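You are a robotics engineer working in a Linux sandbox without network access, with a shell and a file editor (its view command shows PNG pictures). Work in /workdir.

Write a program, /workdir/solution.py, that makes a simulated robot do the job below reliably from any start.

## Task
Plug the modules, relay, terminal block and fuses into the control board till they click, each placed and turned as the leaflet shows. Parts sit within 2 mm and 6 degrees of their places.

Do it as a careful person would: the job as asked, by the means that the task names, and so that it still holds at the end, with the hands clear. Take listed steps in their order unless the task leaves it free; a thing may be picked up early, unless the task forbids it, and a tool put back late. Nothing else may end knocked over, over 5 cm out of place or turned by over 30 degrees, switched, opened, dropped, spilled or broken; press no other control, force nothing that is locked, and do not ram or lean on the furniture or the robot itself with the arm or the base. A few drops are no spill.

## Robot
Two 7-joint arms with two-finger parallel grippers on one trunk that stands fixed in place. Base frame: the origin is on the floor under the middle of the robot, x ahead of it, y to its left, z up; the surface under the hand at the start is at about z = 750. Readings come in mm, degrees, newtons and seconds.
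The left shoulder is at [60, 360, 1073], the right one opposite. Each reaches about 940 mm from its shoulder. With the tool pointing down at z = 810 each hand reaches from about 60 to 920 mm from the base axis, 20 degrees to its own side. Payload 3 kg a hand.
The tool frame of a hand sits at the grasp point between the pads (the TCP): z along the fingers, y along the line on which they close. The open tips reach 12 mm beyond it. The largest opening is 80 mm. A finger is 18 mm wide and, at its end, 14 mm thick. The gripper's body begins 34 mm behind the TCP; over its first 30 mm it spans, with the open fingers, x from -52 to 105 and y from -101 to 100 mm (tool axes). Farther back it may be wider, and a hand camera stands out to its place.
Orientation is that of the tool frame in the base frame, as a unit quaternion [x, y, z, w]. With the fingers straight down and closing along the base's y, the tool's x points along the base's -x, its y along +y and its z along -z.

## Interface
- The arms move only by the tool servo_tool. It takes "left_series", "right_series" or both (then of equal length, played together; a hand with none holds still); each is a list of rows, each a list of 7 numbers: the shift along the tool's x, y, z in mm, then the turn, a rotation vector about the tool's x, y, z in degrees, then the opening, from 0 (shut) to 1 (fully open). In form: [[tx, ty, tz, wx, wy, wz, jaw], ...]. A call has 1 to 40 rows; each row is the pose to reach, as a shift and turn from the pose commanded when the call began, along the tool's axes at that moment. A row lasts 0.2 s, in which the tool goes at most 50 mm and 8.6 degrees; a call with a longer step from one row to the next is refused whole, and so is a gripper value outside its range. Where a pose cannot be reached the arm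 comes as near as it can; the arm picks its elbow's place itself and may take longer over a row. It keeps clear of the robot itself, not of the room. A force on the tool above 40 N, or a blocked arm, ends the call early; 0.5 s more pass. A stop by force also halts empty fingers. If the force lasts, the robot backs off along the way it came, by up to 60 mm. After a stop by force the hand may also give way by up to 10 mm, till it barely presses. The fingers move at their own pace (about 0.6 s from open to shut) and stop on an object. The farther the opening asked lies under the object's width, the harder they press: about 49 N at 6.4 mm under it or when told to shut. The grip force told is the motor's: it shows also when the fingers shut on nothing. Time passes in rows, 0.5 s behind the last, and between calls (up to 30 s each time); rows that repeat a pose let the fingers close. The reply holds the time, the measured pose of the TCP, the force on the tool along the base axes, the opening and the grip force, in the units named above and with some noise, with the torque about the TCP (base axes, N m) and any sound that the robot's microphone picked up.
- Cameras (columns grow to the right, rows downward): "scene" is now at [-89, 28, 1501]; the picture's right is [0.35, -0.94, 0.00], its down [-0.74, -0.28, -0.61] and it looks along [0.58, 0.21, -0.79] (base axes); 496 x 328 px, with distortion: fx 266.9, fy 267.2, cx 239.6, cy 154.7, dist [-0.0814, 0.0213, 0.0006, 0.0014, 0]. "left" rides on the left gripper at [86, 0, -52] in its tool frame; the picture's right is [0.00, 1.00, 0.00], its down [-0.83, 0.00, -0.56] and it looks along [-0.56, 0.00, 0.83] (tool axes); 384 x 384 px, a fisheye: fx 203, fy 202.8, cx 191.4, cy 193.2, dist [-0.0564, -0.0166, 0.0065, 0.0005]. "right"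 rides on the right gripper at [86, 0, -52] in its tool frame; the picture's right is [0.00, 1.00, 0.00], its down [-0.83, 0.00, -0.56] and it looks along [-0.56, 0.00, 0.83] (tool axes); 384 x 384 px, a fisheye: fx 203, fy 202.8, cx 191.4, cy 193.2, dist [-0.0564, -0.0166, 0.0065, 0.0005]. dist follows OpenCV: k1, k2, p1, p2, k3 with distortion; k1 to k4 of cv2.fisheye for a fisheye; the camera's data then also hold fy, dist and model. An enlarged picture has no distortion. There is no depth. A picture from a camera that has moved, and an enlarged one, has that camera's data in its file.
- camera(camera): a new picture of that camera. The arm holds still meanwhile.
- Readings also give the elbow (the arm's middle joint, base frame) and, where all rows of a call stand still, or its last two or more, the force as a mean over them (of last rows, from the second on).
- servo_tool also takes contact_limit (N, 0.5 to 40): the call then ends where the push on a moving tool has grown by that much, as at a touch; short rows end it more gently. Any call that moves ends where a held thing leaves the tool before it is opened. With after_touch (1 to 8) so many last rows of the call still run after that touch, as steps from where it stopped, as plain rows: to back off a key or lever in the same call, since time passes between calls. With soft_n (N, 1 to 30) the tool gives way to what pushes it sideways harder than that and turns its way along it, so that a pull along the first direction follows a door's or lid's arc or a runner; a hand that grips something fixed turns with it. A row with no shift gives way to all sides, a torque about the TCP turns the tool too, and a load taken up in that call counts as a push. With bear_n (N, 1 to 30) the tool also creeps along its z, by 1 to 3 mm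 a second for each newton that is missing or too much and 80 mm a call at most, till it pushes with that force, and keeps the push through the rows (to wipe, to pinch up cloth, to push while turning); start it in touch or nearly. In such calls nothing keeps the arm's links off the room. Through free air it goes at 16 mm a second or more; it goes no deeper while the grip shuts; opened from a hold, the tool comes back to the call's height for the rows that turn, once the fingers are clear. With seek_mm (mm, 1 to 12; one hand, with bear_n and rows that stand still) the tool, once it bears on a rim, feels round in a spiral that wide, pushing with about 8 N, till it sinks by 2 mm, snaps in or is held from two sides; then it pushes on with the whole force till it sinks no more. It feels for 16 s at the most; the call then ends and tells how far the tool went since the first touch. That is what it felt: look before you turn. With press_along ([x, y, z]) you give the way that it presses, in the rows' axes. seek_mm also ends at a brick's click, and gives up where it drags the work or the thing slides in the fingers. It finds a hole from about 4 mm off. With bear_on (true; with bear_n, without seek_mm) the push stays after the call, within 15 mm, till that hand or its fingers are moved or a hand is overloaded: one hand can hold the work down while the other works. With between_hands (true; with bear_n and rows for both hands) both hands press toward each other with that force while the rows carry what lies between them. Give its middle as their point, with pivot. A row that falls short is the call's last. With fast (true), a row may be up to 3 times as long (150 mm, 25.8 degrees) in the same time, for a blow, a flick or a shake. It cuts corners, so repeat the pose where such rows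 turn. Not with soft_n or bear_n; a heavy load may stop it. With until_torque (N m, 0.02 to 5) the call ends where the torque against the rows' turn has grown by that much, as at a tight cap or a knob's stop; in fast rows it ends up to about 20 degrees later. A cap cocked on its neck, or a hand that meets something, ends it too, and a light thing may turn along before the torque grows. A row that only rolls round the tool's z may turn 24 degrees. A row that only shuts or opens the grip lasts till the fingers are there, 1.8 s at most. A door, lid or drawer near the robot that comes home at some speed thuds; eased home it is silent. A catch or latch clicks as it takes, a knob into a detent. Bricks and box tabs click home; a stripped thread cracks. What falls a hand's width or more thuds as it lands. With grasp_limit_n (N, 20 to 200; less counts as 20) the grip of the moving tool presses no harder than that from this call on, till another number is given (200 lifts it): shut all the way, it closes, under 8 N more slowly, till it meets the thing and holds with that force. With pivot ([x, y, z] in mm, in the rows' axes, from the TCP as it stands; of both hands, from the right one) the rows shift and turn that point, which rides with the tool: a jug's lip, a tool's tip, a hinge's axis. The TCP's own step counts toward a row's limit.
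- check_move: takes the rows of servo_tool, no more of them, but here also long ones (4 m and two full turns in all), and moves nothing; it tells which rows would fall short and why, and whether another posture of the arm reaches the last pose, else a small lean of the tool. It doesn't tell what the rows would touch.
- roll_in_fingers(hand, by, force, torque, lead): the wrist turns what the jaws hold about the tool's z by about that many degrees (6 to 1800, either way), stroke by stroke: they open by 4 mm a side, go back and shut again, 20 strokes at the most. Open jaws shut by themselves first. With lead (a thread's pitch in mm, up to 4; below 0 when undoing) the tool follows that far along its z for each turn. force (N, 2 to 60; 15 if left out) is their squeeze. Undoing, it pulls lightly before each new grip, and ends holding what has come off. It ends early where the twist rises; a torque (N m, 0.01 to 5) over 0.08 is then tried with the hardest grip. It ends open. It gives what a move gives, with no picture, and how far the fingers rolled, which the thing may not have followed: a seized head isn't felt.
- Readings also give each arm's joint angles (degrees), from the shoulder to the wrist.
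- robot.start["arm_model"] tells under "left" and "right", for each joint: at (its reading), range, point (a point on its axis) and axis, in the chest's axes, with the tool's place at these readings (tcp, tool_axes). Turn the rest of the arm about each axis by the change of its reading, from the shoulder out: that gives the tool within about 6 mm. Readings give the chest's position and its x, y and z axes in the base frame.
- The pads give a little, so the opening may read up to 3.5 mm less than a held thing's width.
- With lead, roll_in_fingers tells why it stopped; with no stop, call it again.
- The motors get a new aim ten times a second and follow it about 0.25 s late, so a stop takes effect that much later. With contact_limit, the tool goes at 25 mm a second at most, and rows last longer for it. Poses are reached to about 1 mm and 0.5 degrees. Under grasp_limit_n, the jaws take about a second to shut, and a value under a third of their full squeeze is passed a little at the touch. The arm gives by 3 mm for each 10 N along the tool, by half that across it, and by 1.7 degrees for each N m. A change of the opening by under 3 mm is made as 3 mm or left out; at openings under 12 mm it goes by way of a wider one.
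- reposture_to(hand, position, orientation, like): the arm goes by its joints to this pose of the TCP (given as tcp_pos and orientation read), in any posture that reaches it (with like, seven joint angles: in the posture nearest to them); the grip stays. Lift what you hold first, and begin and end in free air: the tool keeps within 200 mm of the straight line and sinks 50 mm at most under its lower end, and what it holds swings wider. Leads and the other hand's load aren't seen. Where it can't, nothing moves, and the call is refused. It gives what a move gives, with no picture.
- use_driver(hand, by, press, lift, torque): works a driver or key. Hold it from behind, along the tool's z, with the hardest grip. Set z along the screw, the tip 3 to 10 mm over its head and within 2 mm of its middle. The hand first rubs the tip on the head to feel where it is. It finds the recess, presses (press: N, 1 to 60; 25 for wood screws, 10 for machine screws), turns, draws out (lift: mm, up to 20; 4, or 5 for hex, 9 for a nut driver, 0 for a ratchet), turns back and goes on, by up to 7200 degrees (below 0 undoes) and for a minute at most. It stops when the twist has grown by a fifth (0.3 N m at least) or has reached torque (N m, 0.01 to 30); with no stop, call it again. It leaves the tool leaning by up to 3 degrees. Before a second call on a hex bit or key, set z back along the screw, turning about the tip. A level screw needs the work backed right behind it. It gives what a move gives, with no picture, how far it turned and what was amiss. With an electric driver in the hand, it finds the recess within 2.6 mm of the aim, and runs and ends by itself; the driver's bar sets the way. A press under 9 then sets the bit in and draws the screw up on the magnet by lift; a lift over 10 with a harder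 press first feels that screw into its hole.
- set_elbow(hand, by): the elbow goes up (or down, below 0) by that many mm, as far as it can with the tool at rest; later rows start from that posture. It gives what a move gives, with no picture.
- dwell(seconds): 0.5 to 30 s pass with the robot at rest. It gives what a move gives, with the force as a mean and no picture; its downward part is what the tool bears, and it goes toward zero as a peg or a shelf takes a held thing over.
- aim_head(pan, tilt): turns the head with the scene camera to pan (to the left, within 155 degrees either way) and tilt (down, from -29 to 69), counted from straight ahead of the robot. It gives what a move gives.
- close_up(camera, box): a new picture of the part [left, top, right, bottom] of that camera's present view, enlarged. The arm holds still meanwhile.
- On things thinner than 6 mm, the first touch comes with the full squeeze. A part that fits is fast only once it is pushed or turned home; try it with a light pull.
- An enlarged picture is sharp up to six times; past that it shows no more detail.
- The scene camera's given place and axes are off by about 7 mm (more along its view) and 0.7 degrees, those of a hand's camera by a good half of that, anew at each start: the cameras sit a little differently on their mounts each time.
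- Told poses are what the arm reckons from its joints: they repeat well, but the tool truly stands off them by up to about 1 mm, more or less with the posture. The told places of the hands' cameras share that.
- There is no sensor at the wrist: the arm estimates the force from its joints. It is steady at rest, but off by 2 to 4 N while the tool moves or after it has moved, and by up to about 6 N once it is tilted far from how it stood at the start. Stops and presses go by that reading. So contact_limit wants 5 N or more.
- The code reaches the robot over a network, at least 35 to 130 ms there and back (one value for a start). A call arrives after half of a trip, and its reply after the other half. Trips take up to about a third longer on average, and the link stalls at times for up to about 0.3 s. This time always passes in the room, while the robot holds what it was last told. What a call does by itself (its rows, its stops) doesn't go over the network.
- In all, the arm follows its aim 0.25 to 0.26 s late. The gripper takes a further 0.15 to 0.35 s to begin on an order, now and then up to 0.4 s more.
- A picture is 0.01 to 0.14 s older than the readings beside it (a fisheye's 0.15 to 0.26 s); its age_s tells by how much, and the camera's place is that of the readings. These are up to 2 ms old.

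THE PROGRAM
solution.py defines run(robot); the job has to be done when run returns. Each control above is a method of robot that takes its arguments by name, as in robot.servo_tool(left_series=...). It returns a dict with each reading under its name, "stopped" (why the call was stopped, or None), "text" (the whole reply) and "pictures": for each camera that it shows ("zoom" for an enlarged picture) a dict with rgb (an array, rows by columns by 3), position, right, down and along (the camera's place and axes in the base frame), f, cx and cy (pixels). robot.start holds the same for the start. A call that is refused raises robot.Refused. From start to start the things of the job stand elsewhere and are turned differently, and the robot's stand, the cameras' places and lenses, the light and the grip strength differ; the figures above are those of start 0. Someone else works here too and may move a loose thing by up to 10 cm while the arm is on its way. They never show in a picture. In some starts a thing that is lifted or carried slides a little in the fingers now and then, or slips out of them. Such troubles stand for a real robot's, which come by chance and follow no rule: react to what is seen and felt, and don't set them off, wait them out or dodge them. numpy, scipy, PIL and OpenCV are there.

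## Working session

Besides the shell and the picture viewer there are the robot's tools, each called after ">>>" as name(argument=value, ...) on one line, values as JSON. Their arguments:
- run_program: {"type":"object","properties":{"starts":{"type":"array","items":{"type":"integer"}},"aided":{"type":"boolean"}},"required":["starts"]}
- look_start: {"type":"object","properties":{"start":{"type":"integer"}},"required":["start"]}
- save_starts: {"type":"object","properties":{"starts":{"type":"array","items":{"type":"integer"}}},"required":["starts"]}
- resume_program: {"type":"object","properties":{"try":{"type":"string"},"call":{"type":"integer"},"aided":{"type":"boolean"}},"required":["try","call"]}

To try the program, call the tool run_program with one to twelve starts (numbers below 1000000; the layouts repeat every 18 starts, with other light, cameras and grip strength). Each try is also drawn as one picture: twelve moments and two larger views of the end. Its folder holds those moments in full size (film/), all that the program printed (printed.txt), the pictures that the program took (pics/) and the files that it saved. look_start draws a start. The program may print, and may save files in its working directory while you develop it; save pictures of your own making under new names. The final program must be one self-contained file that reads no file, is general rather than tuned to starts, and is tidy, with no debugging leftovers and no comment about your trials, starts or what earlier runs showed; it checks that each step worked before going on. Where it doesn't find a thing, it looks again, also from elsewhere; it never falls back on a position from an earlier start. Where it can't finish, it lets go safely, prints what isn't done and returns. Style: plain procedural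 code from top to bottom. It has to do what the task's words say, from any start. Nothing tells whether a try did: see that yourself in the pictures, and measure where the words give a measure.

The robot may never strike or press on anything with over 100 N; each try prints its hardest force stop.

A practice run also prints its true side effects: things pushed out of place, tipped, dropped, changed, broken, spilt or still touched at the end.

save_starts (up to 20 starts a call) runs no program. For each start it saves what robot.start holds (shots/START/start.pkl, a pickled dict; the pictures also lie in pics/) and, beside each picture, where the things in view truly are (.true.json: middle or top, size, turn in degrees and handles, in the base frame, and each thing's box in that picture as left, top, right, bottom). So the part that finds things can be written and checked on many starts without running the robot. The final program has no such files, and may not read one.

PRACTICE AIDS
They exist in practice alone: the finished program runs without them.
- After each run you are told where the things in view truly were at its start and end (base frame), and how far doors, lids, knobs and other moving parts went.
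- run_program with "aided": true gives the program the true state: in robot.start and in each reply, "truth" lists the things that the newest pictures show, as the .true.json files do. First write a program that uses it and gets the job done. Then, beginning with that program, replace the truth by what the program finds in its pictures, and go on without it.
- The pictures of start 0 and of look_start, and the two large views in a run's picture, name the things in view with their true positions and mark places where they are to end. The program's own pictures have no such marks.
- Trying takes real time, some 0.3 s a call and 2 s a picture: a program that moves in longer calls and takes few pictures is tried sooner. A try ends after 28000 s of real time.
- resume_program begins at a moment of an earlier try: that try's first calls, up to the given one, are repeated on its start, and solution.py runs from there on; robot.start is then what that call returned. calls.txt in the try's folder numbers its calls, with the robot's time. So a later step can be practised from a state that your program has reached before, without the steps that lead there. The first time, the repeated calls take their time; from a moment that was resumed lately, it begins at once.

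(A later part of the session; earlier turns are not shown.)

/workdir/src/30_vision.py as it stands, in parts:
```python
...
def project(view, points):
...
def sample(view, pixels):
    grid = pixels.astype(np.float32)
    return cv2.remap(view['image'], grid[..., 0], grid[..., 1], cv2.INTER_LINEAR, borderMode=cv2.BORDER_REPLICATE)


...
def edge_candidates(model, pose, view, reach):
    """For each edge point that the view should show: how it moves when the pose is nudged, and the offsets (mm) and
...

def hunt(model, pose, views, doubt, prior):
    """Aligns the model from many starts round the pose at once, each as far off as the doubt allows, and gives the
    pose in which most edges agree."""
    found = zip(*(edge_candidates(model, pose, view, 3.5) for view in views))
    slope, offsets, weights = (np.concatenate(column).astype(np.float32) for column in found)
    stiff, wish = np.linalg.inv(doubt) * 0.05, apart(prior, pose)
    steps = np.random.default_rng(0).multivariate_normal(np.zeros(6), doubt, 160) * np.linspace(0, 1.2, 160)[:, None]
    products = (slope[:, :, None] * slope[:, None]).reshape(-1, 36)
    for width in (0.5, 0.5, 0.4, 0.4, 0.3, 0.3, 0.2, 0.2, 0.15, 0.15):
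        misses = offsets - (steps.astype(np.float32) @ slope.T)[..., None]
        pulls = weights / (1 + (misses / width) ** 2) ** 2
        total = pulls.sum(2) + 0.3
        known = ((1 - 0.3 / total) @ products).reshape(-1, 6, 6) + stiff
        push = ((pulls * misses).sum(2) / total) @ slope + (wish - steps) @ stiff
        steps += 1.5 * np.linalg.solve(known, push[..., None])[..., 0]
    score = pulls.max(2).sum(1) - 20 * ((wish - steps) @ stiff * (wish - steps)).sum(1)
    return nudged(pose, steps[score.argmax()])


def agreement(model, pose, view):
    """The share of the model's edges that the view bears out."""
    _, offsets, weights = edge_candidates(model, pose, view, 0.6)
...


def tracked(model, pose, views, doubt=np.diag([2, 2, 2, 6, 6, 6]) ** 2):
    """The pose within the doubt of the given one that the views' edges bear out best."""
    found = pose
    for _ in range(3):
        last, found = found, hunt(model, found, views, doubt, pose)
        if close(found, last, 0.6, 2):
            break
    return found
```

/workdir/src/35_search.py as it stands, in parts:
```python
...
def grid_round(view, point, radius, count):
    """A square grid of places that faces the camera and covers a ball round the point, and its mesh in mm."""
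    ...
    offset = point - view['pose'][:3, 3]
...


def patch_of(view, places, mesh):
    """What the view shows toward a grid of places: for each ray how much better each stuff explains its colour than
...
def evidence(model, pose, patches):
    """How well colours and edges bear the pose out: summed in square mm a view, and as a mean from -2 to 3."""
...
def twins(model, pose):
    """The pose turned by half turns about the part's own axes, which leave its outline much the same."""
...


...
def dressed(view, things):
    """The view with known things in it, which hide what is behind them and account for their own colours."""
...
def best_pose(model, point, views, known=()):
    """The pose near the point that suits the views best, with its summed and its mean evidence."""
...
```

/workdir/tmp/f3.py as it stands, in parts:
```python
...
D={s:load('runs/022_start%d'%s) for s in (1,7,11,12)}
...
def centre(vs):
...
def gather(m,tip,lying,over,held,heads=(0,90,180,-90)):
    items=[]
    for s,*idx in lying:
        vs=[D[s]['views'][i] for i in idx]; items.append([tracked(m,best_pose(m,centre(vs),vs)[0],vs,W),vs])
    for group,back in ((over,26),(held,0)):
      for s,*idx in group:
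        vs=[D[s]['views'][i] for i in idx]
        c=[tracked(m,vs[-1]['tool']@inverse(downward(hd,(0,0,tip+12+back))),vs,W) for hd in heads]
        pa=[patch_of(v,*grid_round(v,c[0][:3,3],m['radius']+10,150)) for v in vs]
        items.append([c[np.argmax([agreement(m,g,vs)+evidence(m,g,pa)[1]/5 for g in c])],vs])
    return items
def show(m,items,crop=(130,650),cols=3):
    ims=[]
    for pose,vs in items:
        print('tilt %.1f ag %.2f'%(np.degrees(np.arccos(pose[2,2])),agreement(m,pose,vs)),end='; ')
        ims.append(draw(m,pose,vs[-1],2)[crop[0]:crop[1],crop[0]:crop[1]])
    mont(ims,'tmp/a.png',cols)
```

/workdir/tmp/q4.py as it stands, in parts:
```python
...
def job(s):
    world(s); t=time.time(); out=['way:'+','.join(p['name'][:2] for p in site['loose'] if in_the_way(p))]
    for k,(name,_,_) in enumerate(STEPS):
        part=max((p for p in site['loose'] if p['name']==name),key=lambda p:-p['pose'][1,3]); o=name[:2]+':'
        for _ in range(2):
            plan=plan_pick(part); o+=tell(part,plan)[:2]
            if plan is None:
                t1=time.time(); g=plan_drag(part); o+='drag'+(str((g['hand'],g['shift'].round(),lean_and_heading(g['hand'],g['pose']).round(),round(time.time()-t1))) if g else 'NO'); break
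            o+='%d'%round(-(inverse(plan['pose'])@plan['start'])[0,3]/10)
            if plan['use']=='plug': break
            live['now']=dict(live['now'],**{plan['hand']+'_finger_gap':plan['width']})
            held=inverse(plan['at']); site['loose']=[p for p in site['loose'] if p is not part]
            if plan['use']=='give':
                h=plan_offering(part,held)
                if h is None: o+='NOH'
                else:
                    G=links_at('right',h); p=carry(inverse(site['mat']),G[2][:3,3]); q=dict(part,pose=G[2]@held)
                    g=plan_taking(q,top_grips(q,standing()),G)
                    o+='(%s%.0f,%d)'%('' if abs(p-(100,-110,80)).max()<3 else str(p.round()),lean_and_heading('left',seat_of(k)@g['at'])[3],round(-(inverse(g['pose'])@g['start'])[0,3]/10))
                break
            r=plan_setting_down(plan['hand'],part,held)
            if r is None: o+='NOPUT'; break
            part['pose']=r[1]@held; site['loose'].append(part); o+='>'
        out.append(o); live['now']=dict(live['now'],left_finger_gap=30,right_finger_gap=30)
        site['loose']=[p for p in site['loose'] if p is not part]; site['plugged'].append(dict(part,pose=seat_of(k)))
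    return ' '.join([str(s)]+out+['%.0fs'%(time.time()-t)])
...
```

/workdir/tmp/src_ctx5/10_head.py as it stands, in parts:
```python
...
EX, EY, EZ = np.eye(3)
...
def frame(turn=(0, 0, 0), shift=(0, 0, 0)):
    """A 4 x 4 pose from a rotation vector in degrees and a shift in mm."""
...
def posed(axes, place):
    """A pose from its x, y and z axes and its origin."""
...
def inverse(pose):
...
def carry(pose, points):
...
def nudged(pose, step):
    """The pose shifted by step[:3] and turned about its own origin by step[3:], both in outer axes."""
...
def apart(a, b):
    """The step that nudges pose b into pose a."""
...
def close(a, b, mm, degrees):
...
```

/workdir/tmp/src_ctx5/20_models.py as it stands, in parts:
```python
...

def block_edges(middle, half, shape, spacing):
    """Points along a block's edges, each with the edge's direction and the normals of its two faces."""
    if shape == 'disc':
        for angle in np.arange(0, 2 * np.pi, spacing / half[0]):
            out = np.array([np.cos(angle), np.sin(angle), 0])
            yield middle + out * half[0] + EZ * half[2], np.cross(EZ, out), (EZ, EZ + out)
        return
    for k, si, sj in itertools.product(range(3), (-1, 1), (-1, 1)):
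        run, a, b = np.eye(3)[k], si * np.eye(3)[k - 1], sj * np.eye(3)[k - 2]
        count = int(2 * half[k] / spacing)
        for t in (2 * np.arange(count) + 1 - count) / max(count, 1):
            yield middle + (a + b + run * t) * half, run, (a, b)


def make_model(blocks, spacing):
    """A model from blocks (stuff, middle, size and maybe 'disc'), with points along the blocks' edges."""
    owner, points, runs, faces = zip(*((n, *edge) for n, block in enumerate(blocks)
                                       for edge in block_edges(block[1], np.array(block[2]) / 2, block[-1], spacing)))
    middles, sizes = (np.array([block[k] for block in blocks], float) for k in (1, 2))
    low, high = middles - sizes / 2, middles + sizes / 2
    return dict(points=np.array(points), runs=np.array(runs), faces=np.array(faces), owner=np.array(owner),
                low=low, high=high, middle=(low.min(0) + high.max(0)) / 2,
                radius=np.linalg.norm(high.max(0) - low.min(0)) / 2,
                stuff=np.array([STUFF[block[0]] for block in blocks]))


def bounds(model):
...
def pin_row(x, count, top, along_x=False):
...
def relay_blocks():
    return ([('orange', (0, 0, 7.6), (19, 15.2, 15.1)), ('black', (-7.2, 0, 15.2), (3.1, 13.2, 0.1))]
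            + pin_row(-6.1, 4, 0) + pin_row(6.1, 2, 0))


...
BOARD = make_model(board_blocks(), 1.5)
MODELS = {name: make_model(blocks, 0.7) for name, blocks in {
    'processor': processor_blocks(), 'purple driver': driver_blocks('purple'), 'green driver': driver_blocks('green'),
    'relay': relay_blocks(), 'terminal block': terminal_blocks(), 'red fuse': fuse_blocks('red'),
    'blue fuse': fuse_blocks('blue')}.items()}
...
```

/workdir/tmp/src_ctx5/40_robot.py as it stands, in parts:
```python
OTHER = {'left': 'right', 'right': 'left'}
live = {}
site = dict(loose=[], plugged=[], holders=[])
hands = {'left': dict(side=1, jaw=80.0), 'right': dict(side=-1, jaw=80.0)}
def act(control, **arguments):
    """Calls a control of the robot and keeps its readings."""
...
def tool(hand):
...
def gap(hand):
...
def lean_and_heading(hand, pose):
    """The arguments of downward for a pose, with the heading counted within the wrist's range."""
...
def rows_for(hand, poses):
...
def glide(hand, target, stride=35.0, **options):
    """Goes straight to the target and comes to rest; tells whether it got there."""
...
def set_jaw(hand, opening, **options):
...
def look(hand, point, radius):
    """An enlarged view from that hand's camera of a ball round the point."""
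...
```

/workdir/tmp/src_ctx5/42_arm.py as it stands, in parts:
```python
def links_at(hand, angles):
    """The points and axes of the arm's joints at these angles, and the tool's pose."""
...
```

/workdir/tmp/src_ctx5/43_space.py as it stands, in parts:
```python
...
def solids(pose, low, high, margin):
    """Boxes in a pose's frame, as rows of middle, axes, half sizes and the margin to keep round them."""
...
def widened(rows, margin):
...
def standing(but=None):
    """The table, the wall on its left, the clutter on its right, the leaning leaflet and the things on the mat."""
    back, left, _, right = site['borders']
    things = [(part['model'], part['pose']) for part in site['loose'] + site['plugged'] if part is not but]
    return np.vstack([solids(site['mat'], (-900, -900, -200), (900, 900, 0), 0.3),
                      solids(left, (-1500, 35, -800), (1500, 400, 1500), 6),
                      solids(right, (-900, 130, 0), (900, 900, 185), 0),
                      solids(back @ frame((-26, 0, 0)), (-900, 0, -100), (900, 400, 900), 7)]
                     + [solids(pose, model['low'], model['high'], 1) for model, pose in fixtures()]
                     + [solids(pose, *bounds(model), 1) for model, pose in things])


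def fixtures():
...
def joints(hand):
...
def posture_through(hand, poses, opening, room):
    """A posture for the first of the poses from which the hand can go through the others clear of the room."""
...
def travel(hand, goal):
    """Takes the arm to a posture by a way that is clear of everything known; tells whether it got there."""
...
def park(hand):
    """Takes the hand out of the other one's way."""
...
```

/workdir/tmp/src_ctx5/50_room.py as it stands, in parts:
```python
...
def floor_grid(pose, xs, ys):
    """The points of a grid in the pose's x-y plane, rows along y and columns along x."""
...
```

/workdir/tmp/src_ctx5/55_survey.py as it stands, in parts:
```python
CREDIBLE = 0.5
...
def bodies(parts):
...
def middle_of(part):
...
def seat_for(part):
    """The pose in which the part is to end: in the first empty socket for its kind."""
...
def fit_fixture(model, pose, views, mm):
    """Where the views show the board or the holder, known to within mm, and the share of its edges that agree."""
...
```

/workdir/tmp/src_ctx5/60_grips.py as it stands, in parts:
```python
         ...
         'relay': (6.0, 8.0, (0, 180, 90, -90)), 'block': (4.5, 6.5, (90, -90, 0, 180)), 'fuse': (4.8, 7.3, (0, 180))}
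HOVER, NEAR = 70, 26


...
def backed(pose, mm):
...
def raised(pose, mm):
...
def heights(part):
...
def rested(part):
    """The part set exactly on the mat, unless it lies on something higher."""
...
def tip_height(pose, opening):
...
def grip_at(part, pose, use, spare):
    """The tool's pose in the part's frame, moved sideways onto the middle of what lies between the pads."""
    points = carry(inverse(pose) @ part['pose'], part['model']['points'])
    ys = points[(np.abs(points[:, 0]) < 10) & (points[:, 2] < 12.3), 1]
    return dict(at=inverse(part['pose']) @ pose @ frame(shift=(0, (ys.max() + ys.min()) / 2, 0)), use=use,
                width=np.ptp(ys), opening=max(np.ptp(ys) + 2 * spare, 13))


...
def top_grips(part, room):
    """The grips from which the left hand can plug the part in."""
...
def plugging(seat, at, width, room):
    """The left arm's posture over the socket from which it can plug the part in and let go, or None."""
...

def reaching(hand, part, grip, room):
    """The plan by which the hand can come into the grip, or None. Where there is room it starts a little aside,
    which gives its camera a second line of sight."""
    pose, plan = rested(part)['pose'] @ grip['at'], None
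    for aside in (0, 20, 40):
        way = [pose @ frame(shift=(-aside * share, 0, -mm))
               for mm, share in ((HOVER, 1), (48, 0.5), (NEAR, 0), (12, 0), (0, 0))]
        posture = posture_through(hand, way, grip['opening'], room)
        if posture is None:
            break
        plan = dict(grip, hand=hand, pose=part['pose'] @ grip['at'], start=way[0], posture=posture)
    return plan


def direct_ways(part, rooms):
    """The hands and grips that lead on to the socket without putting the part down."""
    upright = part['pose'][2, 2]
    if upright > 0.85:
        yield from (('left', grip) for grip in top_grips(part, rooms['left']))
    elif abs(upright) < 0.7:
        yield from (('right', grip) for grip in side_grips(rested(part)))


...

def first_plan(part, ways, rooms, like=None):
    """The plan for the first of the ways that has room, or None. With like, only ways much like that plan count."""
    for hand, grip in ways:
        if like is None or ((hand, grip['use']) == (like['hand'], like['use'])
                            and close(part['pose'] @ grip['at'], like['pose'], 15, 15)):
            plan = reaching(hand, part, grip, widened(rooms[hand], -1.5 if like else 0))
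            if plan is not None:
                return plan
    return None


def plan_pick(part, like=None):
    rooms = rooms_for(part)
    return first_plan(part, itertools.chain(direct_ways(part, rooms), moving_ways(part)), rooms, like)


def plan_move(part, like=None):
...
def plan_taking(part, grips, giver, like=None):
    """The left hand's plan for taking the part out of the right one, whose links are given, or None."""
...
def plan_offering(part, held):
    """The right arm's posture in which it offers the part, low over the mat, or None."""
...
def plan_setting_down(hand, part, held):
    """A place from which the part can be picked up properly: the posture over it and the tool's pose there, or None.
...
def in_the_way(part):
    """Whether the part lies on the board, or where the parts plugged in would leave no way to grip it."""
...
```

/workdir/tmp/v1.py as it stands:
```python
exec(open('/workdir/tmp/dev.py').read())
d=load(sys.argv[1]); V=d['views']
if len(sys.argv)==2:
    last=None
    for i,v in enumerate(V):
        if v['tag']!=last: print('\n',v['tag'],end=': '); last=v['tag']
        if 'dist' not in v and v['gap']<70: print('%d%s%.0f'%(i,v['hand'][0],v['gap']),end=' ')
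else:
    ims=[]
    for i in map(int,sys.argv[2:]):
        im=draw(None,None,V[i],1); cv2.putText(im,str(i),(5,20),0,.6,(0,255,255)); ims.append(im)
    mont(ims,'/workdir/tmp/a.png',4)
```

```bash
cd /workdir && cat > tmp/g3.py <<'E'
exec(open('/workdir/tmp/f3.py').read())
from multiprocessing import Pool
L={'processor':[(1,42,43),(7,40,41),(11,40,41),(12,76,77)],'purple driver':[(1,61,62),(1,68,69),(1,70,71),(7,45,46),(7,47,48),(7,62,63),(11,49,50),(11,51,52),(11,64,65),(12,81,82),(12,90,91)],
 'green driver':[(1,88,89),(7,78,79),(11,104,105),(12,126,127)],'relay':[(1,95,96),(7,85,86),(7,89,90),(11,111,112),(11,113,114),(12,133,134)],
 'terminal block':[(1,102,103),(1,104,105),(7,96,97),(7,99,100),(7,102,103),(11,120,121),(12,142,143),(12,173,174)],'red fuse':[(1,111,112),(1,113,114),(1,130,131),(12,180,181),(12,182,183)]}
def job(a):
    name,(s,*idx)=a; m=MODELS[name]; vs=[D[s]['views'][i] for i in idx]; z=D[s]['site']['mat'][2,3]
    r=best_pose(m,centre(vs),vs)[0]; j=tracked(m,r,vs)
    f=lambda p:'%5.1f %4.1f'%(np.degrees(np.arccos(p[2,2])),carry(p,m['points'])[:,2].min()-z)
    out=[]
    for v in vs:
        p=tracked(m,best_pose(m,centre(vs),[v])[0],[v]); out.append(f(p)+' a%.2f'%agreement(m,p,v))
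    return '%-8s %2d %s far %s | near %s | joint %s a%.2f d%s'%(name[:8],s,vs[0]['hand'][0],*out,f(j),agreement(m,j,vs[1]),np.round(apart(p,j)[:3],1))
with Pool(2) as P: print('\n'.join(P.map(job,[(n,x) for n in L for x in L[n]])))
E
python3 tmp/g3.py
```

```text
processo  1 l far   0.7  0.4 a0.66 | near   0.7  0.5 a0.61 | joint   0.8  0.6 a0.46 d[-0.1  0.2 -0.2]
processo  7 l far   1.0  0.5 a0.63 | near   0.9  0.8 a0.62 | joint   0.9  0.6 a0.61 d[0.1 0.2 0.2]
processo 11 l far   0.7  0.9 a0.68 | near   0.5  1.0 a0.66 | joint   0.4  0.5 a0.62 d[-0.2 -0.5  0.5]
processo 12 l far   0.1  0.1 a0.68 | near   0.2  0.4 a0.68 | joint   0.1  0.2 a0.31 d[ 0.1 -0.5  0.2]
purple d  1 r far  99.7 -1.2 a0.65 | near  99.4 -0.9 a0.66 | joint  99.5 -0.6 a0.65 d[ 0.  -0.3 -0.3]
purple d  1 l far  99.7 -0.7 a0.75 | near  99.6 -0.6 a0.76 | joint  99.6 -0.2 a0.72 d[ 0.5 -0.1 -0.4]
purple d  1 r far  99.5 -1.5 a0.70 | near  99.5 -1.0 a0.69 | joint  99.4 -0.7 a0.67 d[ 0.4 -0.1 -0.4]
purple d  7 l far  99.5 -0.2 a0.68 | near  99.5 -0.1 a0.75 | joint  99.5 -0.1 a0.73 d[-0.   0.1  0. ]
purple d  7 r far  99.4 -0.3 a0.71 | near  99.5 -0.1 a0.81 | joint  99.6 -0.5 a0.79 d[-0.4 -0.1  0.4]
purple d  7 r far  99.6 -0.7 a0.75 | near  99.5 -0.4 a0.74 | joint  99.5 -0.4 a0.74 d[ 0.1 -0.   0. ]
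purple d 11 r far 101.8  0.1 a0.69 | near  99.4 -0.1 a0.63 | joint 102.2  0.2 a0.48 d[ 0.6 -0.2 -0.9]
purple d 11 r far  99.7  0.4 a0.69 | near  99.6  0.8 a0.54 | joint  99.7  0.6 a0.54 d[ 0.3 -0.   0.2]
purple d 11 r far  99.8  0.4 a0.70 | near  99.7  0.7 a0.69 | joint  99.8  0.4 a0.68 d[0.1 0.3 0.2]
purple d 12 r far  99.7 -0.0 a0.68 | near  99.6  0.4 a0.67 | joint  99.7  0.2 a0.66 d[ 0.1 -0.1  0.1]
purple d 12 l far  99.9 -2.0 a0.67 | near  99.8 -0.8 a0.66 | joint  99.7 -0.6 a0.64 d[ 0.3  0.3 -0.2]
green dr  1 r far  99.6 -1.7 a0.61 | near  99.4 -1.1 a0.52 | joint  99.4 -1.1 a0.51 d[-0. -0.  0.]
green dr  7 r far  99.6 -0.4 a0.72 | near  99.5  0.3 a0.74 | joint  99.5  0.1 a0.74 d[0.1 0.2 0.2]
green dr 11 r far  99.8  0.0 a0.70 | near  99.7  0.3 a0.69 | joint  99.7  0.3 a0.68 d[ 0.  -0.1 -0. ]
green dr 12 r far  99.6  0.7 a0.72 | near  99.3  0.8 a0.71 | joint  99.5  0.6 a0.66 d[-0.2  0.   0.1]
relay     1 r far  88.5 -1.4 a0.83 | near  92.3 -1.3 a0.69 | joint  88.5 -1.2 a0.53 d[-0.1  0.   0.6]
relay     7 r far  88.6 -0.5 a0.85 | near  92.8 -0.7 a0.68 | joint  88.6 -0.8 a0.55 d[0.2 0.  0.7]
relay     7 r far  88.4 -0.5 a0.85 | near  91.5 -0.7 a0.68 | joint  88.5 -0.7 a0.72 d[-0.1  0.1  0.4]
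relay    11 r far  93.4 -0.2 a0.62 | near  91.4 -0.6 a0.66 | joint  94.0 -0.7 a0.55 d[-0.2  0.3 -0.6]
relay    11 r far  88.7  0.6 a0.83 | near  91.8 -0.4 a0.66 | joint  89.0 -1.0 a0.70 d[-0.2  0.8  0.9]
relay    12 r far  88.6 -0.2 a0.83 | near  93.2 -0.2 a0.66 | joint  88.9 -0.1 a0.67 d[ 0.1 -0.   0.8]
terminal  1 l far  90.3 -0.2 a0.69 | near  90.2 -0.3 a0.66 | joint  90.3 -0.4 a0.66 d[-0.2  0.1  0.2]
terminal  1 r far  89.3 -1.1 a0.66 | near  89.8 -0.9 a0.66 | joint  89.7 -0.9 a0.65 d[0. 0. 0.]
terminal  7 l far  89.8  0.7 a0.60 | near  84.5 -2.1 a0.53 | joint  89.8 -0.1 a0.52 d[-0.8 -0.5 -1.7]
terminal  7 r far  89.8 -0.3 a0.75 | near  89.7  0.2 a0.79 | joint  89.9  0.3 a0.75 d[-0.2 -0.3 -0.2]
terminal  7 r far  89.2  0.1 a0.72 | near  89.7 -0.3 a0.80 | joint  89.6 -0.3 a0.74 d[0.1 0.  0. ]
terminal 11 r far  90.0  1.0 a0.72 | near  89.8  0.8 a0.80 | joint  90.0  1.0 a0.79 d[-0.3  0.1 -0.2]
terminal 12 r far  89.6  0.3 a0.62 | near  90.2  0.3 a0.72 | joint  90.1  0.4 a0.71 d[-0.  0. -0.]
terminal 12 r far  89.4  0.5 a0.69 | near  90.1  0.2 a0.72 | joint  89.9  0.3 a0.69 d[ 0.   0.1 -0. ]
red fuse  1 l far  87.6 -1.3 a0.77 | near  87.5 -1.0 a0.77 | joint  87.1 -0.4 a0.67 d[ 0.1 -0.7 -0.6]
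red fuse  1 r far  86.4 -1.6 a0.76 | near  87.5 -1.3 a0.72 | joint  87.4 -1.2 a0.72 d[ 0.   0.2 -0.2]
red fuse  1 r far  86.5 -1.5 a0.76 | near  87.5 -1.8 a0.76 | joint  87.1 -2.0 a0.73 d[-0.3 -0.   0.3]
red fuse 12 r far  86.6 -0.7 a0.76 | near  88.0 -0.3 a0.75 | joint  87.9 -1.0 a0.40 d[0.4 0.6 0.7]
red fuse 12 r far   0.0 100.5 a0.00 | near  90.0 112.3 a0.00 | joint  90.0 106.6 a0.00 d[-2.7 -2.5  5.7]
```

```bash
cd /workdir && cat > tmp/g4.py <<'E'
exec(open('/workdir/tmp/f3.py').read())
def cross(p):
    b=2*p['b']; S=np.array([p['w'],p['d'],p['h']])
    return ([('orange', (0, 0, p['h']/2), S-b+b*e) for e in np.eye(3)]+[('black', (p['sx'], 0, p['h']), (3,13.2, 0.1))]+ pin_row(-6.1, 4, 0) + pin_row(6.1, 2, 0))
m0=MODELS['relay']
items=gather(m0,8,[(1,95,96),(7,85,86),(7,89,90),(11,111,112),(11,113,114),(12,133,134)],[(1,97,98),(7,91,92),(11,115,116)],[(1,99),(7,93),(12,139),(11,117)])
for name,m in [('box',m0)]+[('b%.1f'%b,make_model(cross(dict(w=19.2,d=15.5,h=15.5,sx=-7.1,b=b)),.7)) for b in (.5,.7)]:
    print(name,' '.join('/'.join('%.1f'%np.degrees(np.arccos(tracked(m,pose,[v])[2,2])) for v in vs) for pose,vs in items))
E
python3 tmp/g4.py
```

```text
Traceback (most recent call last):
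  File "/workdir/tmp/g4.py", line 6, in <module>
    items=gather(m0,8,[(1,95,96),(7,85,86),(7,89,90),(11,111,112),(11,113,114),(12,133,134)],[(1,97,98),(7,91,92),(11,115,116)],[(1,99),(7,93),(12,139),(11,117)])
  File "<string>", line 16, in gather
  File "/workdir/src/30_vision.py", line 207, in agreement
    _, offsets, weights = edge_candidates(model, pose, view, 0.6)
                          ~~~~~~~~~~~~~~~^^^^^^^^^^^^^^^^^^^^^^^^
  File "/workdir/src/30_vision.py", line 169, in edge_candidates
    edges = seen_edges(model, pose, view)
  File "/workdir/src/30_vision.py", line 67, in seen_edges
    camera = view['pose'][:3, 3]
             ~~~~^^^^^^^^
TypeError: list indices must be integers or slices, not str
```

```bash
cd /workdir && sed -i 's/agreement(m,g,vs)/agreement(m,g,vs[-1])/; s/agreement(m,pose,vs))/agreement(m,pose,vs[-1]))/' tmp/f3.py && sed -i "s/def block_edges(middle, half, shape, spacing):/def block_edges(middle, half, disc, spacing):/; s/    if shape == 'disc':/    if disc:/; s/np.array(block\[2\]) \/ 2, block\[-1\], spacing/np.array(block[2]) \/ 2, len(block) > 3, spacing/" src/20_models.py && python3 tmp/g4.py
```

```text
box 88.5/92.5 88.6/94.2 88.3/93.9 93.4/91.3 88.7/89.1 88.7/93.0 55.0/54.2 54.8/54.3 58.9/56.5 2.7 5.6 2.0 5.4
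b0.5 90.0/90.6 90.0/90.3 89.8/90.2 89.9/89.7 87.0/90.4 90.1/90.7 54.5/54.2 54.7/54.3 56.7/56.5 1.7 3.7 0.6 3.6
b0.7 93.8/93.2 90.6/92.3 90.4/92.6 89.7/88.3 90.7/90.3 90.6/92.7 54.1/54.3 54.1/54.2 56.5/56.4 1.2 3.2 0.5 1.3
```

```bash
cd /workdir && python3 - <<'E'
s=open('src/20_models.py').read()
s=s.replace("""    return ([('orange', (0, 0, 7.6), (19, 15.2, 15.1)), ('black', (-7.2, 0, 15.2), (3.1, 13.2, 0.1))]
            + pin_row(-6.1, 4, 0) + pin_row(6.1, 2, 0))""","""    return ([('orange', (0, 0, 7.75), axis + (18.2, 14.5, 14.5)) for axis in (EX, EY, EZ)]
            + [('black', (-7.1, 0, 15.5), (3, 13.2, 0.1))] + pin_row(-6.1, 4, 0) + pin_row(6.1, 2, 0))""")
open('src/20_models.py','w').write(s)
E
python3 tmp/s.py 022_start12 'plan|down|gap' 'terminal|processor' | head -48; python3 tmp/v1.py runs/022_start12 40 41 142 143 156 157 170 171
```

```text
===== processor 24
plan left plug [0.4,-0.2,0,37.8] 18.2 aside -40 [115.9,-111.3,8.1]
no plan
===== processor 73
plan right move [0,0,0,125.6] 46.5 aside -40 [69.6,-163.7,8.3]
down [-0.4,0,0.3,0.2,0,0.3] 
gap 45.5 46.5
set down [159.2,-114.7,14.6] 45.5
===== processor 128
plan left plug [0.3,0.1,0,35.6] 18.2 aside -40 [159.3,-114.7,8.3]
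down [-0.4,-0.1,0.2,0.1,0.2,-0] 
gap 17.1 18.2
===== terminal block 933
plan right give [10.3,8.1,0,132.4] 21.0 aside -40 [63.2,-93.8,6]
down [1.3,-0.5,9.6,0.1,-0.2,-0.3] low stop
===== terminal block 961
plan right give [9.7,8,0,132.3] 21.0 aside -40 [63.3,-93.8,5.7]
down [1.5,-0.8,10.1,-0.2,0,-0.1] low stop
===== terminal block 992
plan right give [7.2,6.7,0,131.5] 21.0 aside -40 [63.4,-93.4,5.7]
down [-0.3,0.3,1.1,0.1,0.1,-0.2] low stop
gap 20.0 21.0
plan left plug [-55.1,-0.1,0,-89.7] 21.0 aside -40 [89.2,-110,78.3]
no plan
no plan
set down [124.7,-110,14.2] 20.0
===== terminal block 1040
plan right give [6.2,5.9,0,132.7] 21.0 aside -40 [119.1,-115.2,6.1]
down [0.5,0.2,0.9,-0.2,-0.2,0.1] low
gap 20.0 21.0
plan left plug [-55.3,0.1,0,-90] 21.0 aside -40 [88.8,-110.1,78.9]
down [0,-0.6,0,0.1,-0.1,-0.4] 
gap 20.0 21.0
```

View /workdir/tmp/a.png

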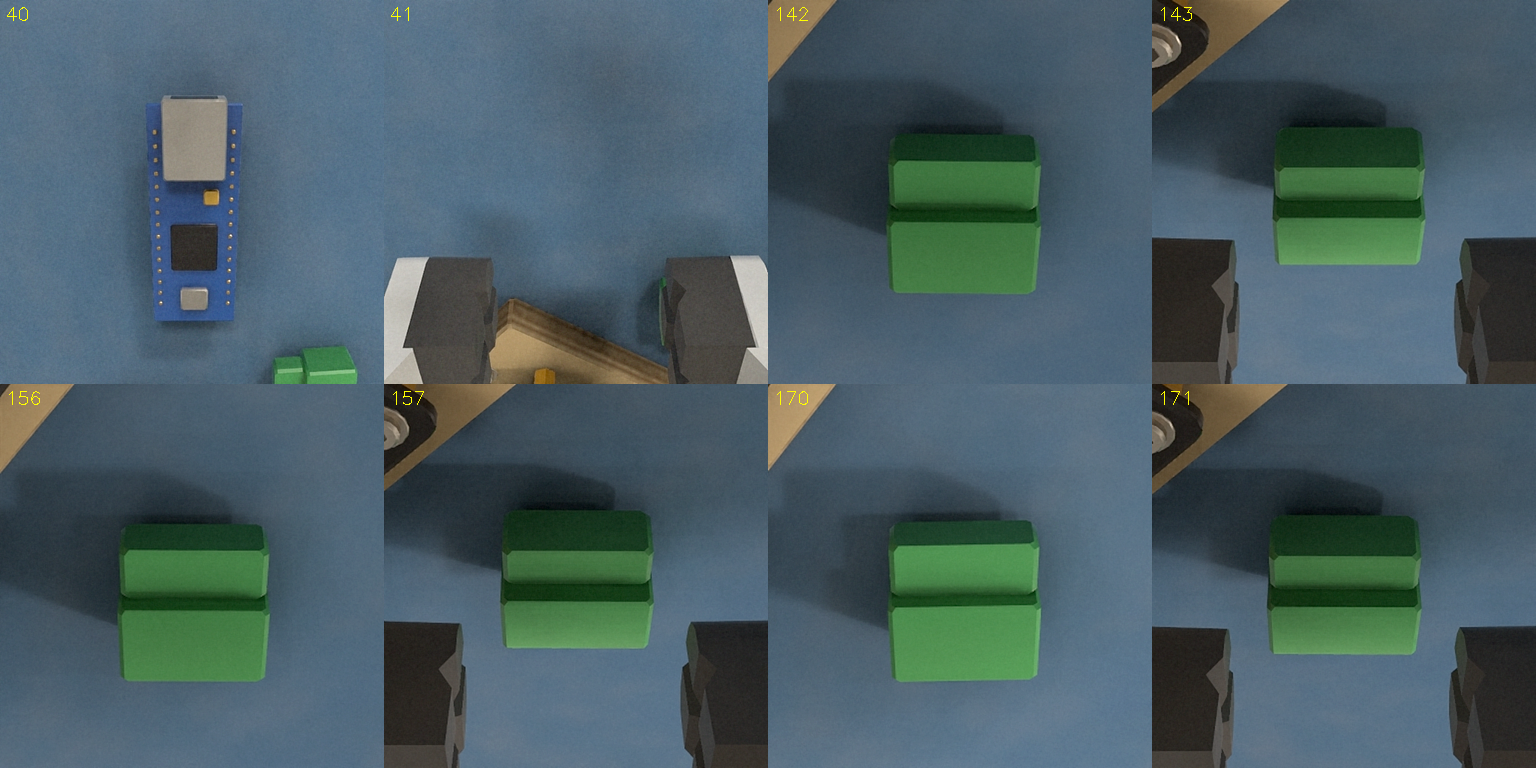

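```bash
cd /workdir && python3 - <<'E'
def sub(path,old,new,count=1):
    s=open(path).read(); assert old in s,(path,old[:60]); open(path,'w').write(s.replace(old,new,count))
sub('src/30_vision.py',"stiff, wish = np.linalg.inv(doubt) * 0.05,","stiff, wish = np.linalg.inv(doubt) * 0.25,")
sub('src/30_vision.py',"pulls.max(2).sum(1) - 20 * (","pulls.max(2).sum(1) - 4 * (")
sub('src/40_robot.py',"site = dict(loose=[], plugged=[], holders=[])","site = dict(loose=[], plugged=[], holders=[], spurned=[])")
sub('src/43_space.py',"[solids(pose, model['low'], model['high'], 1) for model, pose in fixtures()]",
    "[solids(pose, model['low'] - (2, 2, 0), model['high'] + (2, 2, 0), 0.3) for model, pose in fixtures()]")
g='src/60_grips.py'
sub(g,"""    ys = points[(np.abs(points[:, 0]) < 10) & (points[:, 2] < 12.3), 1]
""","""    ys = points[(np.abs(points[:, 0]) < 10) & (points[:, 2] < 12.3), 1]
    ys = ys if len(ys) else points[:, 1]
""")
s=open(g).read(); a=s.index("def reaching"); b=s.index("def direct_ways")
s=s[:a]+'''def reaching(hand, part, grip, room):
    """The plan by which the hand can come straight into the grip, or None."""
    way = [backed(rested(part)['pose'] @ grip['at'], mm) for mm in (HOVER, 48, NEAR, 12, 0)]
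    posture = posture_through(hand, way, grip['opening'], room)
    return None if posture is None else dict(grip, hand=hand, pose=part['pose'] @ grip['at'], posture=posture)


'''+s[b:]
a=s.index("def first_plan"); b=s.index("def plan_pick")
s=s[:a]+'''def first_plan(part, ways, rooms, like=None):
    """The plan for the first of the ways that has room and has not just failed, or None. With like, only ways much
    like that plan count, and they may pass a little closer to things."""
    for hand, grip in ways:
        pose = part['pose'] @ grip['at']
        if like and ((hand, grip['use']) != (like['hand'], like['use']) or not close(pose, like['pose'], 15, 15)):
            continue
        if not any(close(pose, failed, 5, 15) for failed in site['spurned']):
            plan = reaching(hand, part, grip, widened(rooms[hand], -1.2 if like else 0))
            if plan is not None:
                return plan
    return None


'''+s[b:]
open(g,'w').write(s)
E
cat > src/70_work.py <<'E'
def say(*words):
    pass


def view_part(hand, part):
    """An enlarged view of the part, with the things round it marked as known."""
    near = [other for other in site['loose'] + site['plugged']
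            if other is not part and np.linalg.norm(middle_of(other) - middle_of(part)) < 90]
    return dressed(look(hand, middle_of(part), part['model']['radius'] + 10), fixtures() + bodies(near))


def locate(hand, part):
    """Takes a close look at the part and sets its pose by that; tells whether it is there at all."""
    model, view = part['model'], view_part(hand, part)
    found, _, mean = best_pose(model, middle_of(part), [view], [part['pose']])
    patches = [patch_of(view, *grid_round(view, middle_of(part), model['radius'] + 10, 150))]
    starts = [part['pose'], found]
    fits = [tracked(model, start, view) for start in starts + [twins(model, start)[2] for start in starts]]
    worth = [evidence(model, pose, patches)[1] + 3 * agreement(model, pose, view) for pose in fits]
    pose = fits[np.argmax(np.array(worth) + (0.05, 0, 0, 0))]
    say('locate', apart(pose, part['pose']), 'm%.1f a%.2f' % (mean, agreement(model, pose, view)), 'low %.1f tilt %.0f' % (heights(dict(part, pose=pose)).min() - site['mat'][2, 3], np.degrees(np.arccos(pose[2, 2]))))
    if mean > CREDIBLE:
        part.update(pose=pose, view=view)
    return mean > CREDIBLE


def reads_upright(part):
    """Whether the rating printed on a fuse, a thin 1 and then a fuller digit, runs along the part's x axis."""
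    xs = np.linspace(-5, 5, 51)
    top = floor_grid(part['pose'] @ frame(shift=bounds(part['model'])[1] * EZ), xs, np.linspace(-1.4, 1.4, 9))
    white = sample(part['view'], project(part['view'], top)).min(2)
    ink = (white > (white.min() + white.max()) / 2).mean(0)
    inked = xs[ink >= 0.2 * ink.max()]
    return ink @ (xs - (inked.min() + inked.max()) / 2) > 0


def holding(plan):
    """Whether the fingers stand as far apart as the plan's grip should make them."""
    width = gap(plan['hand'])
    return width > 1.5 and (plan['use'] == 'move' or abs(width + 1.2 - plan['width']) < 3)


def gripped(part, plan):
    """The part's pose in the frame of the tool, whose pads have squared and centred it."""
    planned = inverse(plan['at'])
    return nudged(planned, apart(inverse(tool(plan['hand'])) @ part['pose'], planned) * (1, 0, 1, 0, 1, 0))


def back_off(hand, mm):
    glide(hand, backed(tool(hand), mm))


def feel_to(hand, pose):
    """Goes slowly to the pose or to a touch; it tries twice, as the felt force may jump in free air."""
    return any(glide(hand, pose, contact_limit=limit) for limit in (7, 9))


def clear_away(hand):
    """Parks the hand, first drawing it back if it is down among things."""
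    for _ in range(3):
        if park(hand):
            return True
        glide(hand, raised(backed(tool(hand), 25), 15), contact_limit=15)
    return False


def approach(part, planner, alone=True):
    """Brings a hand close to the part, looking and planning anew on the way; gives the plan, or None."""
    plan = planner(part)
    for _ in range(4):
        if plan is None:
            say('no plan')
            return None
        hand = plan['hand']
        say('plan', hand, plan['use'], lean_and_heading(hand, plan['pose']), round(plan.get('width', 0), 1), carry(inverse(site['mat']), middle_of(part)))
        if (alone and not clear_away(OTHER[hand])) or not travel(hand, plan['posture']):
            say('no way')
            site['spurned'] += [plan['pose']] * alone
            clear_away(hand)
            return None
        set_jaw(hand, plan['opening'])
        if not locate(hand, part):
            return None
        plan = planner(part, plan) or planner(part)
        if plan is None or plan['hand'] != hand or not close(backed(plan['pose'], HOVER), tool(hand), 20, 18):
            continue
        hands[hand]['jaw'] = plan['opening']
        feel_to(hand, backed(plan['pose'], NEAR))
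        found = locate(hand, part)
        plan = planner(part, plan) if found else None
        if plan is not None and close(backed(plan['pose'], NEAR), tool(hand), 10, 12):
            return plan
        back_off(hand, HOVER - NEAR)
        plan = planner(part) if found else None
    return None


def close_on(part, plan):
    """Slides the open fingers round the part, down to the floor if it is low, and shuts them. Draws back and tells
    so if they do not hold it."""
    hand, pose = plan['hand'], plan['pose']
    low = plan['use'] != 'plug' and tip_height(pose, plan['opening']) < heights(part).min() + 1
    if abs(hands[hand]['jaw'] - plan['opening']) > 1.5:
        set_jaw(hand, plan['opening'])
    glide(hand, backed(pose, 20), contact_limit=12)
    feel_to(hand, backed(pose, -2.5 * low))
    say('down', apart(tool(hand), pose), 'low' * bool(low), live['now']['stopped'] and 'stop')
    if close(tool(hand), pose, 4, 3):
        set_jaw(hand, 0)
        say('gap', gap(hand), round(plan['width'], 1))
        if holding(plan):
            return True
        set_jaw(hand, plan['opening'])
    back_off(hand, 50)
    return False


def set_down(hand, part, held):
    """Lays the part, turned as its pose has it, on a free place of the mat and lets go; tells whether it got there."""
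    plan = plan_setting_down(hand, part, held) if gap(hand) > 1.5 else None
    if plan is not None and travel(hand, plan[0]):
        glide(hand, raised(plan[1], 14))
    if gap(hand) > 1.5:
        feel_to(hand, raised(tool(hand), site['mat'][2, 3] - 4 - heights(dict(part, pose=tool(hand) @ held)).min()))
    carried = gap(hand) > 1.5
    if carried:
        site['loose'].append(dict(part, pose=tool(hand) @ held))
    say('set down' if carried else 'LOST', carry(inverse(site['mat']), tool(hand)[:3, 3]), gap(hand), plan is None and 'unplanned')
    set_jaw(hand, gap(hand) + 12)
    back_off(hand, 50)
    return carried


def hand_over(part, held):
    """Passes the part from the right hand to the left; gives the left's plan and the part's pose in it, or None."""
    if not travel('right', plan_offering(part, held)):
        say('not offered')
        return None
    offered = tool('right') @ held
    grips, part = top_grips(part, standing()), dict(part, pose=offered)

    def planner(part, like=None):
        # The two arms' reckonings differ a little, so the giver is taken to stand where the part is seen.
        giver = frame(shift=np.clip(apart(part['pose'], offered)[:3], -3, 3)) @ tool('right')
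        return plan_taking(part, grips, (*links_at('right', joints('right'))[:2], giver), like)

    for _ in range(2):
        plan = approach(part, planner, alone=False) if gap('right') > 1.5 else None
        if plan is not None and close_on(part, plan):
            say('offered off', apart(part['pose'], offered))
            held = gripped(part, plan)
            set_jaw('right', gap('right') + 12)
            back_off('right', 60)
            clear_away('right')
            if 'fuse' in part['name'] and not reads_upright(part):
                turned = held @ frame((0, 0, 180))
                say('turned')
                held = held if plugging(seat_for(part), inverse(turned), plan['width'], standing()) is None else turned
            return plan, held
    clear_away('left')
    return None


def in_hand(part, held):
    """Where the left hand's camera shows the part to be between the pads, in which it may have slid, or None."""
    model = part['model']
    view = look('left', carry(tool('left') @ held, model['middle']), model['radius'] + 8)
    axes = np.kron(np.eye(2), view['tool'][:3, :3])
    doubt = axes @ np.diag([2, 0.5, 2, 2, 4, 1.5]) ** 2 @ axes.T
    slides = [(0, 0), (4, 0), (-4, 0), (0, 4), (0, -4)]
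    fits = [tracked(model, view['tool'] @ frame(shift=(x, 0, z)) @ held, view, doubt) for x, z in slides]
    agreed = np.array([agreement(model, pose, view) for pose in fits])
    best = np.argmax(agreed + (0.04, 0, 0, 0, 0))
    say('held', apart(inverse(view['tool']) @ fits[best], held), 'a%.2f' % agreed[best], best)
    return inverse(view['tool']) @ fits[best] if agreed[best] > 0.25 else None


def pin_length(part):
    return -bounds(part['model'])[0][2]


def entered(part, pose, seat):
    """Whether the part in that pose has its pins in the right holes."""
    off = apart(pose, seat)
    return np.linalg.norm(off[:2]) < 1.6 and off[2] < pin_length(part) - 1.5 and np.linalg.norm(off[3:]) < 7


def insert(part, held, plan):
    """Brings the held part over its socket, aims by eye, feels its pins into the holes and pushes. Gives the seat as
    seen from there once the part is in, or None."""
    board = site['board']
    socket = inverse(board) @ seat_for(part)
    if not travel('left', plugging(board @ socket, inverse(held), plan['width'], widened(standing(), -1.2))):
        say('no way to socket')
        return None
    for offset in ((0, 0), (0, 0), (1.2, 0), (-1.2, 0)):
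        glide('left', raised(board @ socket, pin_length(part) + 12) @ inverse(held))
        held = in_hand(part, held) if holding(plan) else None
        if held is None or plugging(board @ socket, inverse(held), plan['width'], widened(standing(), -2)) is None:
            say('badly held')
            break
        view = look('left', (board @ socket)[:3, 3], 45)
        view = dressed(view, bodies(site['plugged']) + [(part['model'], view['tool'] @ held)])
        seen, agreed = fit_fixture(BOARD, board, [view], 3)
        say('board', apart(seen @ socket, board @ socket), round(agreed, 2))
        board = seen if agreed > 0.6 else board
        for height in (5, 1.5):
            glide('left', raised(board @ socket, pin_length(part) + height) @ inverse(held) @ frame(shift=(*offset, 0)))
        live['clicked'] = False
        act('servo_tool', left_series=[[0.0] * 7] * 3, bear_n=PUSH, seek_mm=3)
        say('seek', apart(tool('left') @ held, board @ socket), live['clicked'], (live['now']['stopped'] or '')[29:60], live['now'].get('the left tool went since the first touch'))
        pushed = None if live['clicked'] or not holding(plan) else in_hand(part, held)
        if live['clicked'] or (pushed is not None and entered(part, tool('left') @ pushed, board @ socket)):
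            return board @ socket
        held = held if pushed is None else pushed
        glide('left', raised(tool('left'), 12))
    glide('left', raised(tool('left'), 30))
    return None


def press_home(part, seat):
    """Presses on the top of a part that stands in its socket with the shut fingertips, giving way sideways, till it
    clicks or the robot stops the push."""
    over = tool('left')
    set_jaw('left', 0)
    free = np.array(live['now']['left_wrist_force'])
    feel_to('left', posed(over[:3, :3].T, carry(seat, (2, 0, 12))))
    for _ in range(7):
        felt = np.array(live['now']['left_wrist_force']) - free
        shift = np.r_[0.1 * felt[:2], -2.2] @ over[:3, :3]
        reply = act('servo_tool', left_series=[[*map(float, share * shift), 0, 0, 0, 0] for share in (0.3, 0.6, 1, 1)])
        say('press', np.array(reply['left_wrist_force']) - free, live['clicked'], reply['stopped'] and 'stop')
        if live['clicked'] or reply['stopped']:
            break
    glide('left', over)


def plug_in(part, held, plan):
    """Plugs the held part in, lets go, and looks whether it sits; tells whether the hand is rid of it."""
    seat = insert(part, held, plan)
    if seat is None:
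        return False
    hands['left']['jaw'] = gap('left') + 8
    act('servo_tool', left_series=rows_for('left', [raised(tool('left'), -1)] * 4))
    glide('left', raised(tool('left'), 35))
    part = dict(part, pose=seat)
    for last in (False, False, True):
        there = locate('left', part)
        if there and live['clicked'] and close(part['pose'], seat, 2, 6):
            site['plugged'].append(dict(part, pose=seat_for(part)))
            break
        if last or not there or not entered(part, part['pose'], seat):
            say('NOT SEATED')
            site['loose'].append(part)
            break
        press_home(part, seat)
    glide('left', raised(tool('left'), 25))
    return True


def advance(part, planner):
    """Takes the part one stage on: into its socket if it is gripped for that, else to a better place. Tells whether
    its place is known afterwards."""
    plan = approach(part, planner)
    if plan is None:
        return False
    if not close_on(part, plan):
        site['spurned'].append(plan['pose'])
        return False
    held = gripped(part, plan)
    site.update(loose=[other for other in site['loose'] if other is not part], spurned=[])
    back_off(plan['hand'], 50)
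    taken = hand_over(part, held) if plan['use'] == 'give' and holding(plan) else None
    if taken:
        plan, held = taken
    if plan['use'] == 'plug':
        part = dict(part, pose=seat_for(part))
    return (plan['use'] == 'plug' and holding(plan) and plug_in(part, held, plan)) or set_down(plan['hand'], part, held)


def drag(part):
    """Draws a part that cannot be gripped where it lies into the open, under the shut fingertips."""
    plan = approach(part, plan_drag)
    if plan is not None:
        hand = plan['hand']
        feel_to(hand, backed(plan['pose'], -5))
        say('drag', apart(tool(hand), plan['pose']), plan['shift'])
        drawn = [frame(shift=share * plan['shift']) @ tool(hand) for share in np.linspace(0, 1, 12)]
        act('servo_tool', **{hand + '_series': rows_for(hand, drawn)}, bear_n=5)
        say('dragged', apart(tool(hand), plan['pose']), live['now']['stopped'])
        back_off(hand, 60)
    site['spurned'] = []


def work_on(name):
    """Does the next thing toward plugging in a part of that name; tells whether all places are still known."""
    parts = [part for part in site['loose'] if part['name'] == name]
    parts.sort(key=lambda part: np.linalg.norm(middle_of(part) - hands['right']['shoulder']))
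    if not parts:
        say('not seen')
        return False
    for other in site['loose']:
        if other is not parts[0] and not other.get('checked'):
            other['checked'] = True
            if in_the_way(other) and plan_move(other):
                say('in the way', other['name'])
                return advance(other, plan_move)
    for part in parts:
        if plan_pick(part):
            return advance(part, plan_pick)
    for other in site['loose']:
        if other is not parts[0] and np.linalg.norm(middle_of(other) - middle_of(parts[0])) < 50 and plan_move(other):
            say('neighbour', other['name'])
            return advance(other, plan_move)
    drag(parts[0])
    return False
E
python3 - <<'E'
def sub(path,old,new,count=1):
    s=open(path).read(); assert old in s,(path,old[:60]); open(path,'w').write(s.replace(old,new,count))
v='/workdir/src/30_vision.py'
sub(v,"""def hunt(model, pose, views, doubt, prior):""","def hunt(model, pose, view, doubt, prior):")
sub(v,"""    found = zip(*(edge_candidates(model, pose, view, 3.5) for view in views))
    slope, offsets, weights = (np.concatenate(column).astype(np.float32) for column in found)
""","""    slope, offsets, weights = (column.astype(np.float32) for column in edge_candidates(model, pose, view, 3.5))
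""")
sub(v,"def tracked(model, pose, views,","def tracked(model, pose, view,")
sub(v,"that the views' edges bear out best","that the view's edges bear out best")
sub(v,"hunt(model, found, views, doubt, pose)","hunt(model, found, view, doubt, pose)")
sub('/workdir/src/60_grips.py',"HOVER, NEAR = 70, 26","HOVER, NEAR = 70, 26\nPUSH = 30")
q='/workdir/tmp/q4.py'
sub(q,"            o+='%d'%round(-(inverse(plan['pose'])@plan['start'])[0,3]/10)\n","")
sub(q,"o+='(%s%.0f,%d)'%(","o+='(%s%.0f,%d)'%(")
sub(q,"round(-(inverse(g['pose'])@g['start'])[0,3]/10))","len(top_grips(q,standing())))")
E
python3 tmp/q4.py
```

```text
0 way: pr:lp pu:rg(0,8) pu:lm>rg(-0,8) pu:lm>rg(-0,8) gr:rg(-0,8) re:rg(90,8) te:rm>rg(-0,4) re:rg(90,2) bl:rm>rg(90,2) 9s
1 way: pr:lp pu:rg(-0,8) pu:lm>rg(-0,8) pu:lm>rg(-0,8) gr:lm>rg(0,8) re:rg(90,8) te:lm>rg(-0,4) re:lm>rg(90,2) bl:lm>rm> 7s
2 way: pr:lp pu:lm>rg(-0,8) pu:lm>rg(0,8) pu:lm>rg(0,8) gr:rg(0,8) re:rm>rg(90,8) te:rm>rg(-0,4) re:lm>rg(90,2) bl:lm>rg(-90,2) 7s
3 way: pr:lp pu:rg(0,8) pu:lm>rg(0,8) pu:lm>rg(-0,8) gr:lm>rg(-0,8) re:rg(90,8) te:lm>rg(-0,4) re:rg(90,2) bl:lm>rg(90,2) 7s
4 way: pr:lm>lp pu:rg(0,8) pu:rg(-0,8) pu:lm>rg(0,8) gr:rg(-0,8) re:rm>rm> te:rm>rg(-0,4) re:rg(90,2) bl:rg(-90,2) 7s
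5 way: pr:lp pu:rg(0,8) pu:rg(0,8) pu:lm>rg(-0,8) gr:lm>rg(0,8) re:rg(90,8) te:rg(-0,4) re:lm>rg(90,2) bl:rm>rg(90,2) 5s
6 way: pr:lp pu:rg(-0,8) pu:lm>rg(-0,8) pu:lm>rg(-0,8) gr:rm>rg(-0,8) re:rm>rg(90,8) te:rg(-0,4) re:rm>rg(90,2) bl:lm>rg(90,2) 10s
7 way:re pr:lp pu:lm>rg(-0,8) pu:lm>rg(-0,8) pu:lm>rg(0,8) gr:rg(0,8) re:rg(90,8) te:rm>rg(0,4) re:NOdragNO bl:rm>rg(90,2) 11s
8 way: pr:lp pu:rg(0,2) pu:rm>rg(0,2) pu:lm>rg(-0,2) gr:rg(-0,2) re:rm>rg(90,8) te:rm>rg(-0,4) re:rg(90,2) bl:rm>rg(90,2) 8s
9 way: pr:lp pu:rg(-0,8) pu:lm>rg(0,8) pu:lm>rg(-0,8) gr:rg(-0,8) re:rm>rg(90,8) te:rm>rg(-0,4) re:rg(90,2) bl:lm>rg(-90,2) 11s
10 way:re pr:lp pu:rg(-0,8) pu:lm>rg(0,8) pu:lm>rg(0,8) gr:lm>rg(-0,8) re:rm>rg(90,8) te:rm>rg(-0,4) re:lm>rg(-90,2) bl:rg(90,2) 13s
11 way:bl pr:lp pu:rm>rg(-0,8) pu:lm>rg(0,8) pu:lm>rg(0,8) gr:rg(0,2) re:rg(90,8) te:rg(-0,4) re:rg(-90,2) bl:NOdrag('left', array([-39., -23.,   0.]), array([-11., -11.,   0., -45.]), 0) 12s
12 way: pr:lp pu:rg(0,8) pu:lm>rg(-0,8) pu:lm>rg(0,8) gr:rg(0,8) re:rg(90,8) te:rm>rg(-0,4) re:rg(90,2) bl:lm>rg(90,2) 4s
13 way: pr:lp pu:rg(0,8) pu:lm>rg(-0,8) pu:lm>rg(-0,8) gr:rg(0,8) re:rg(90,8) te:rm>rg(-0,4) re:rg(90,2) bl:lm>rg(90,2) 9s
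14 way: pr:lp pu:rm>rg(-180,8) pu:lm>rg(0,8) pu:lm>rg(-0,8) gr:lm>rg(0,8) re:rg(90,8) te:rg(0,4) re:rg(90,2) bl:lm>rg(-90,2) 6s
15 way: pr:rm>lp pu:rg(-0,8) pu:lm>rg(-180,8) pu:lm>rg(-0,2) gr:lm>rg(-0,2) re:rg(90,8) te:rm>rg(-0,4) re:rm>rg(90,2) bl:rm>rg(90,2) 17s
16 way: pr:lp pu:lm>rg(-0,8) pu:rg(-0,8) pu:rg(-0,8) gr:rg(-0,8) re:rg(90,8) te:lm>rg(0,4) re:lm>rg(90,2) bl:rg(90,2) 6s
17 way: pr:lp pu:rg(0,8) pu:lm>rg(-0,8) pu:lm>rg(0,8) gr:lm>rg(0,8) re:rm>rg(90,8) te:lm>rg(0,4) re:rg(90,2) bl:lm>rg(-90,2) 7s
```

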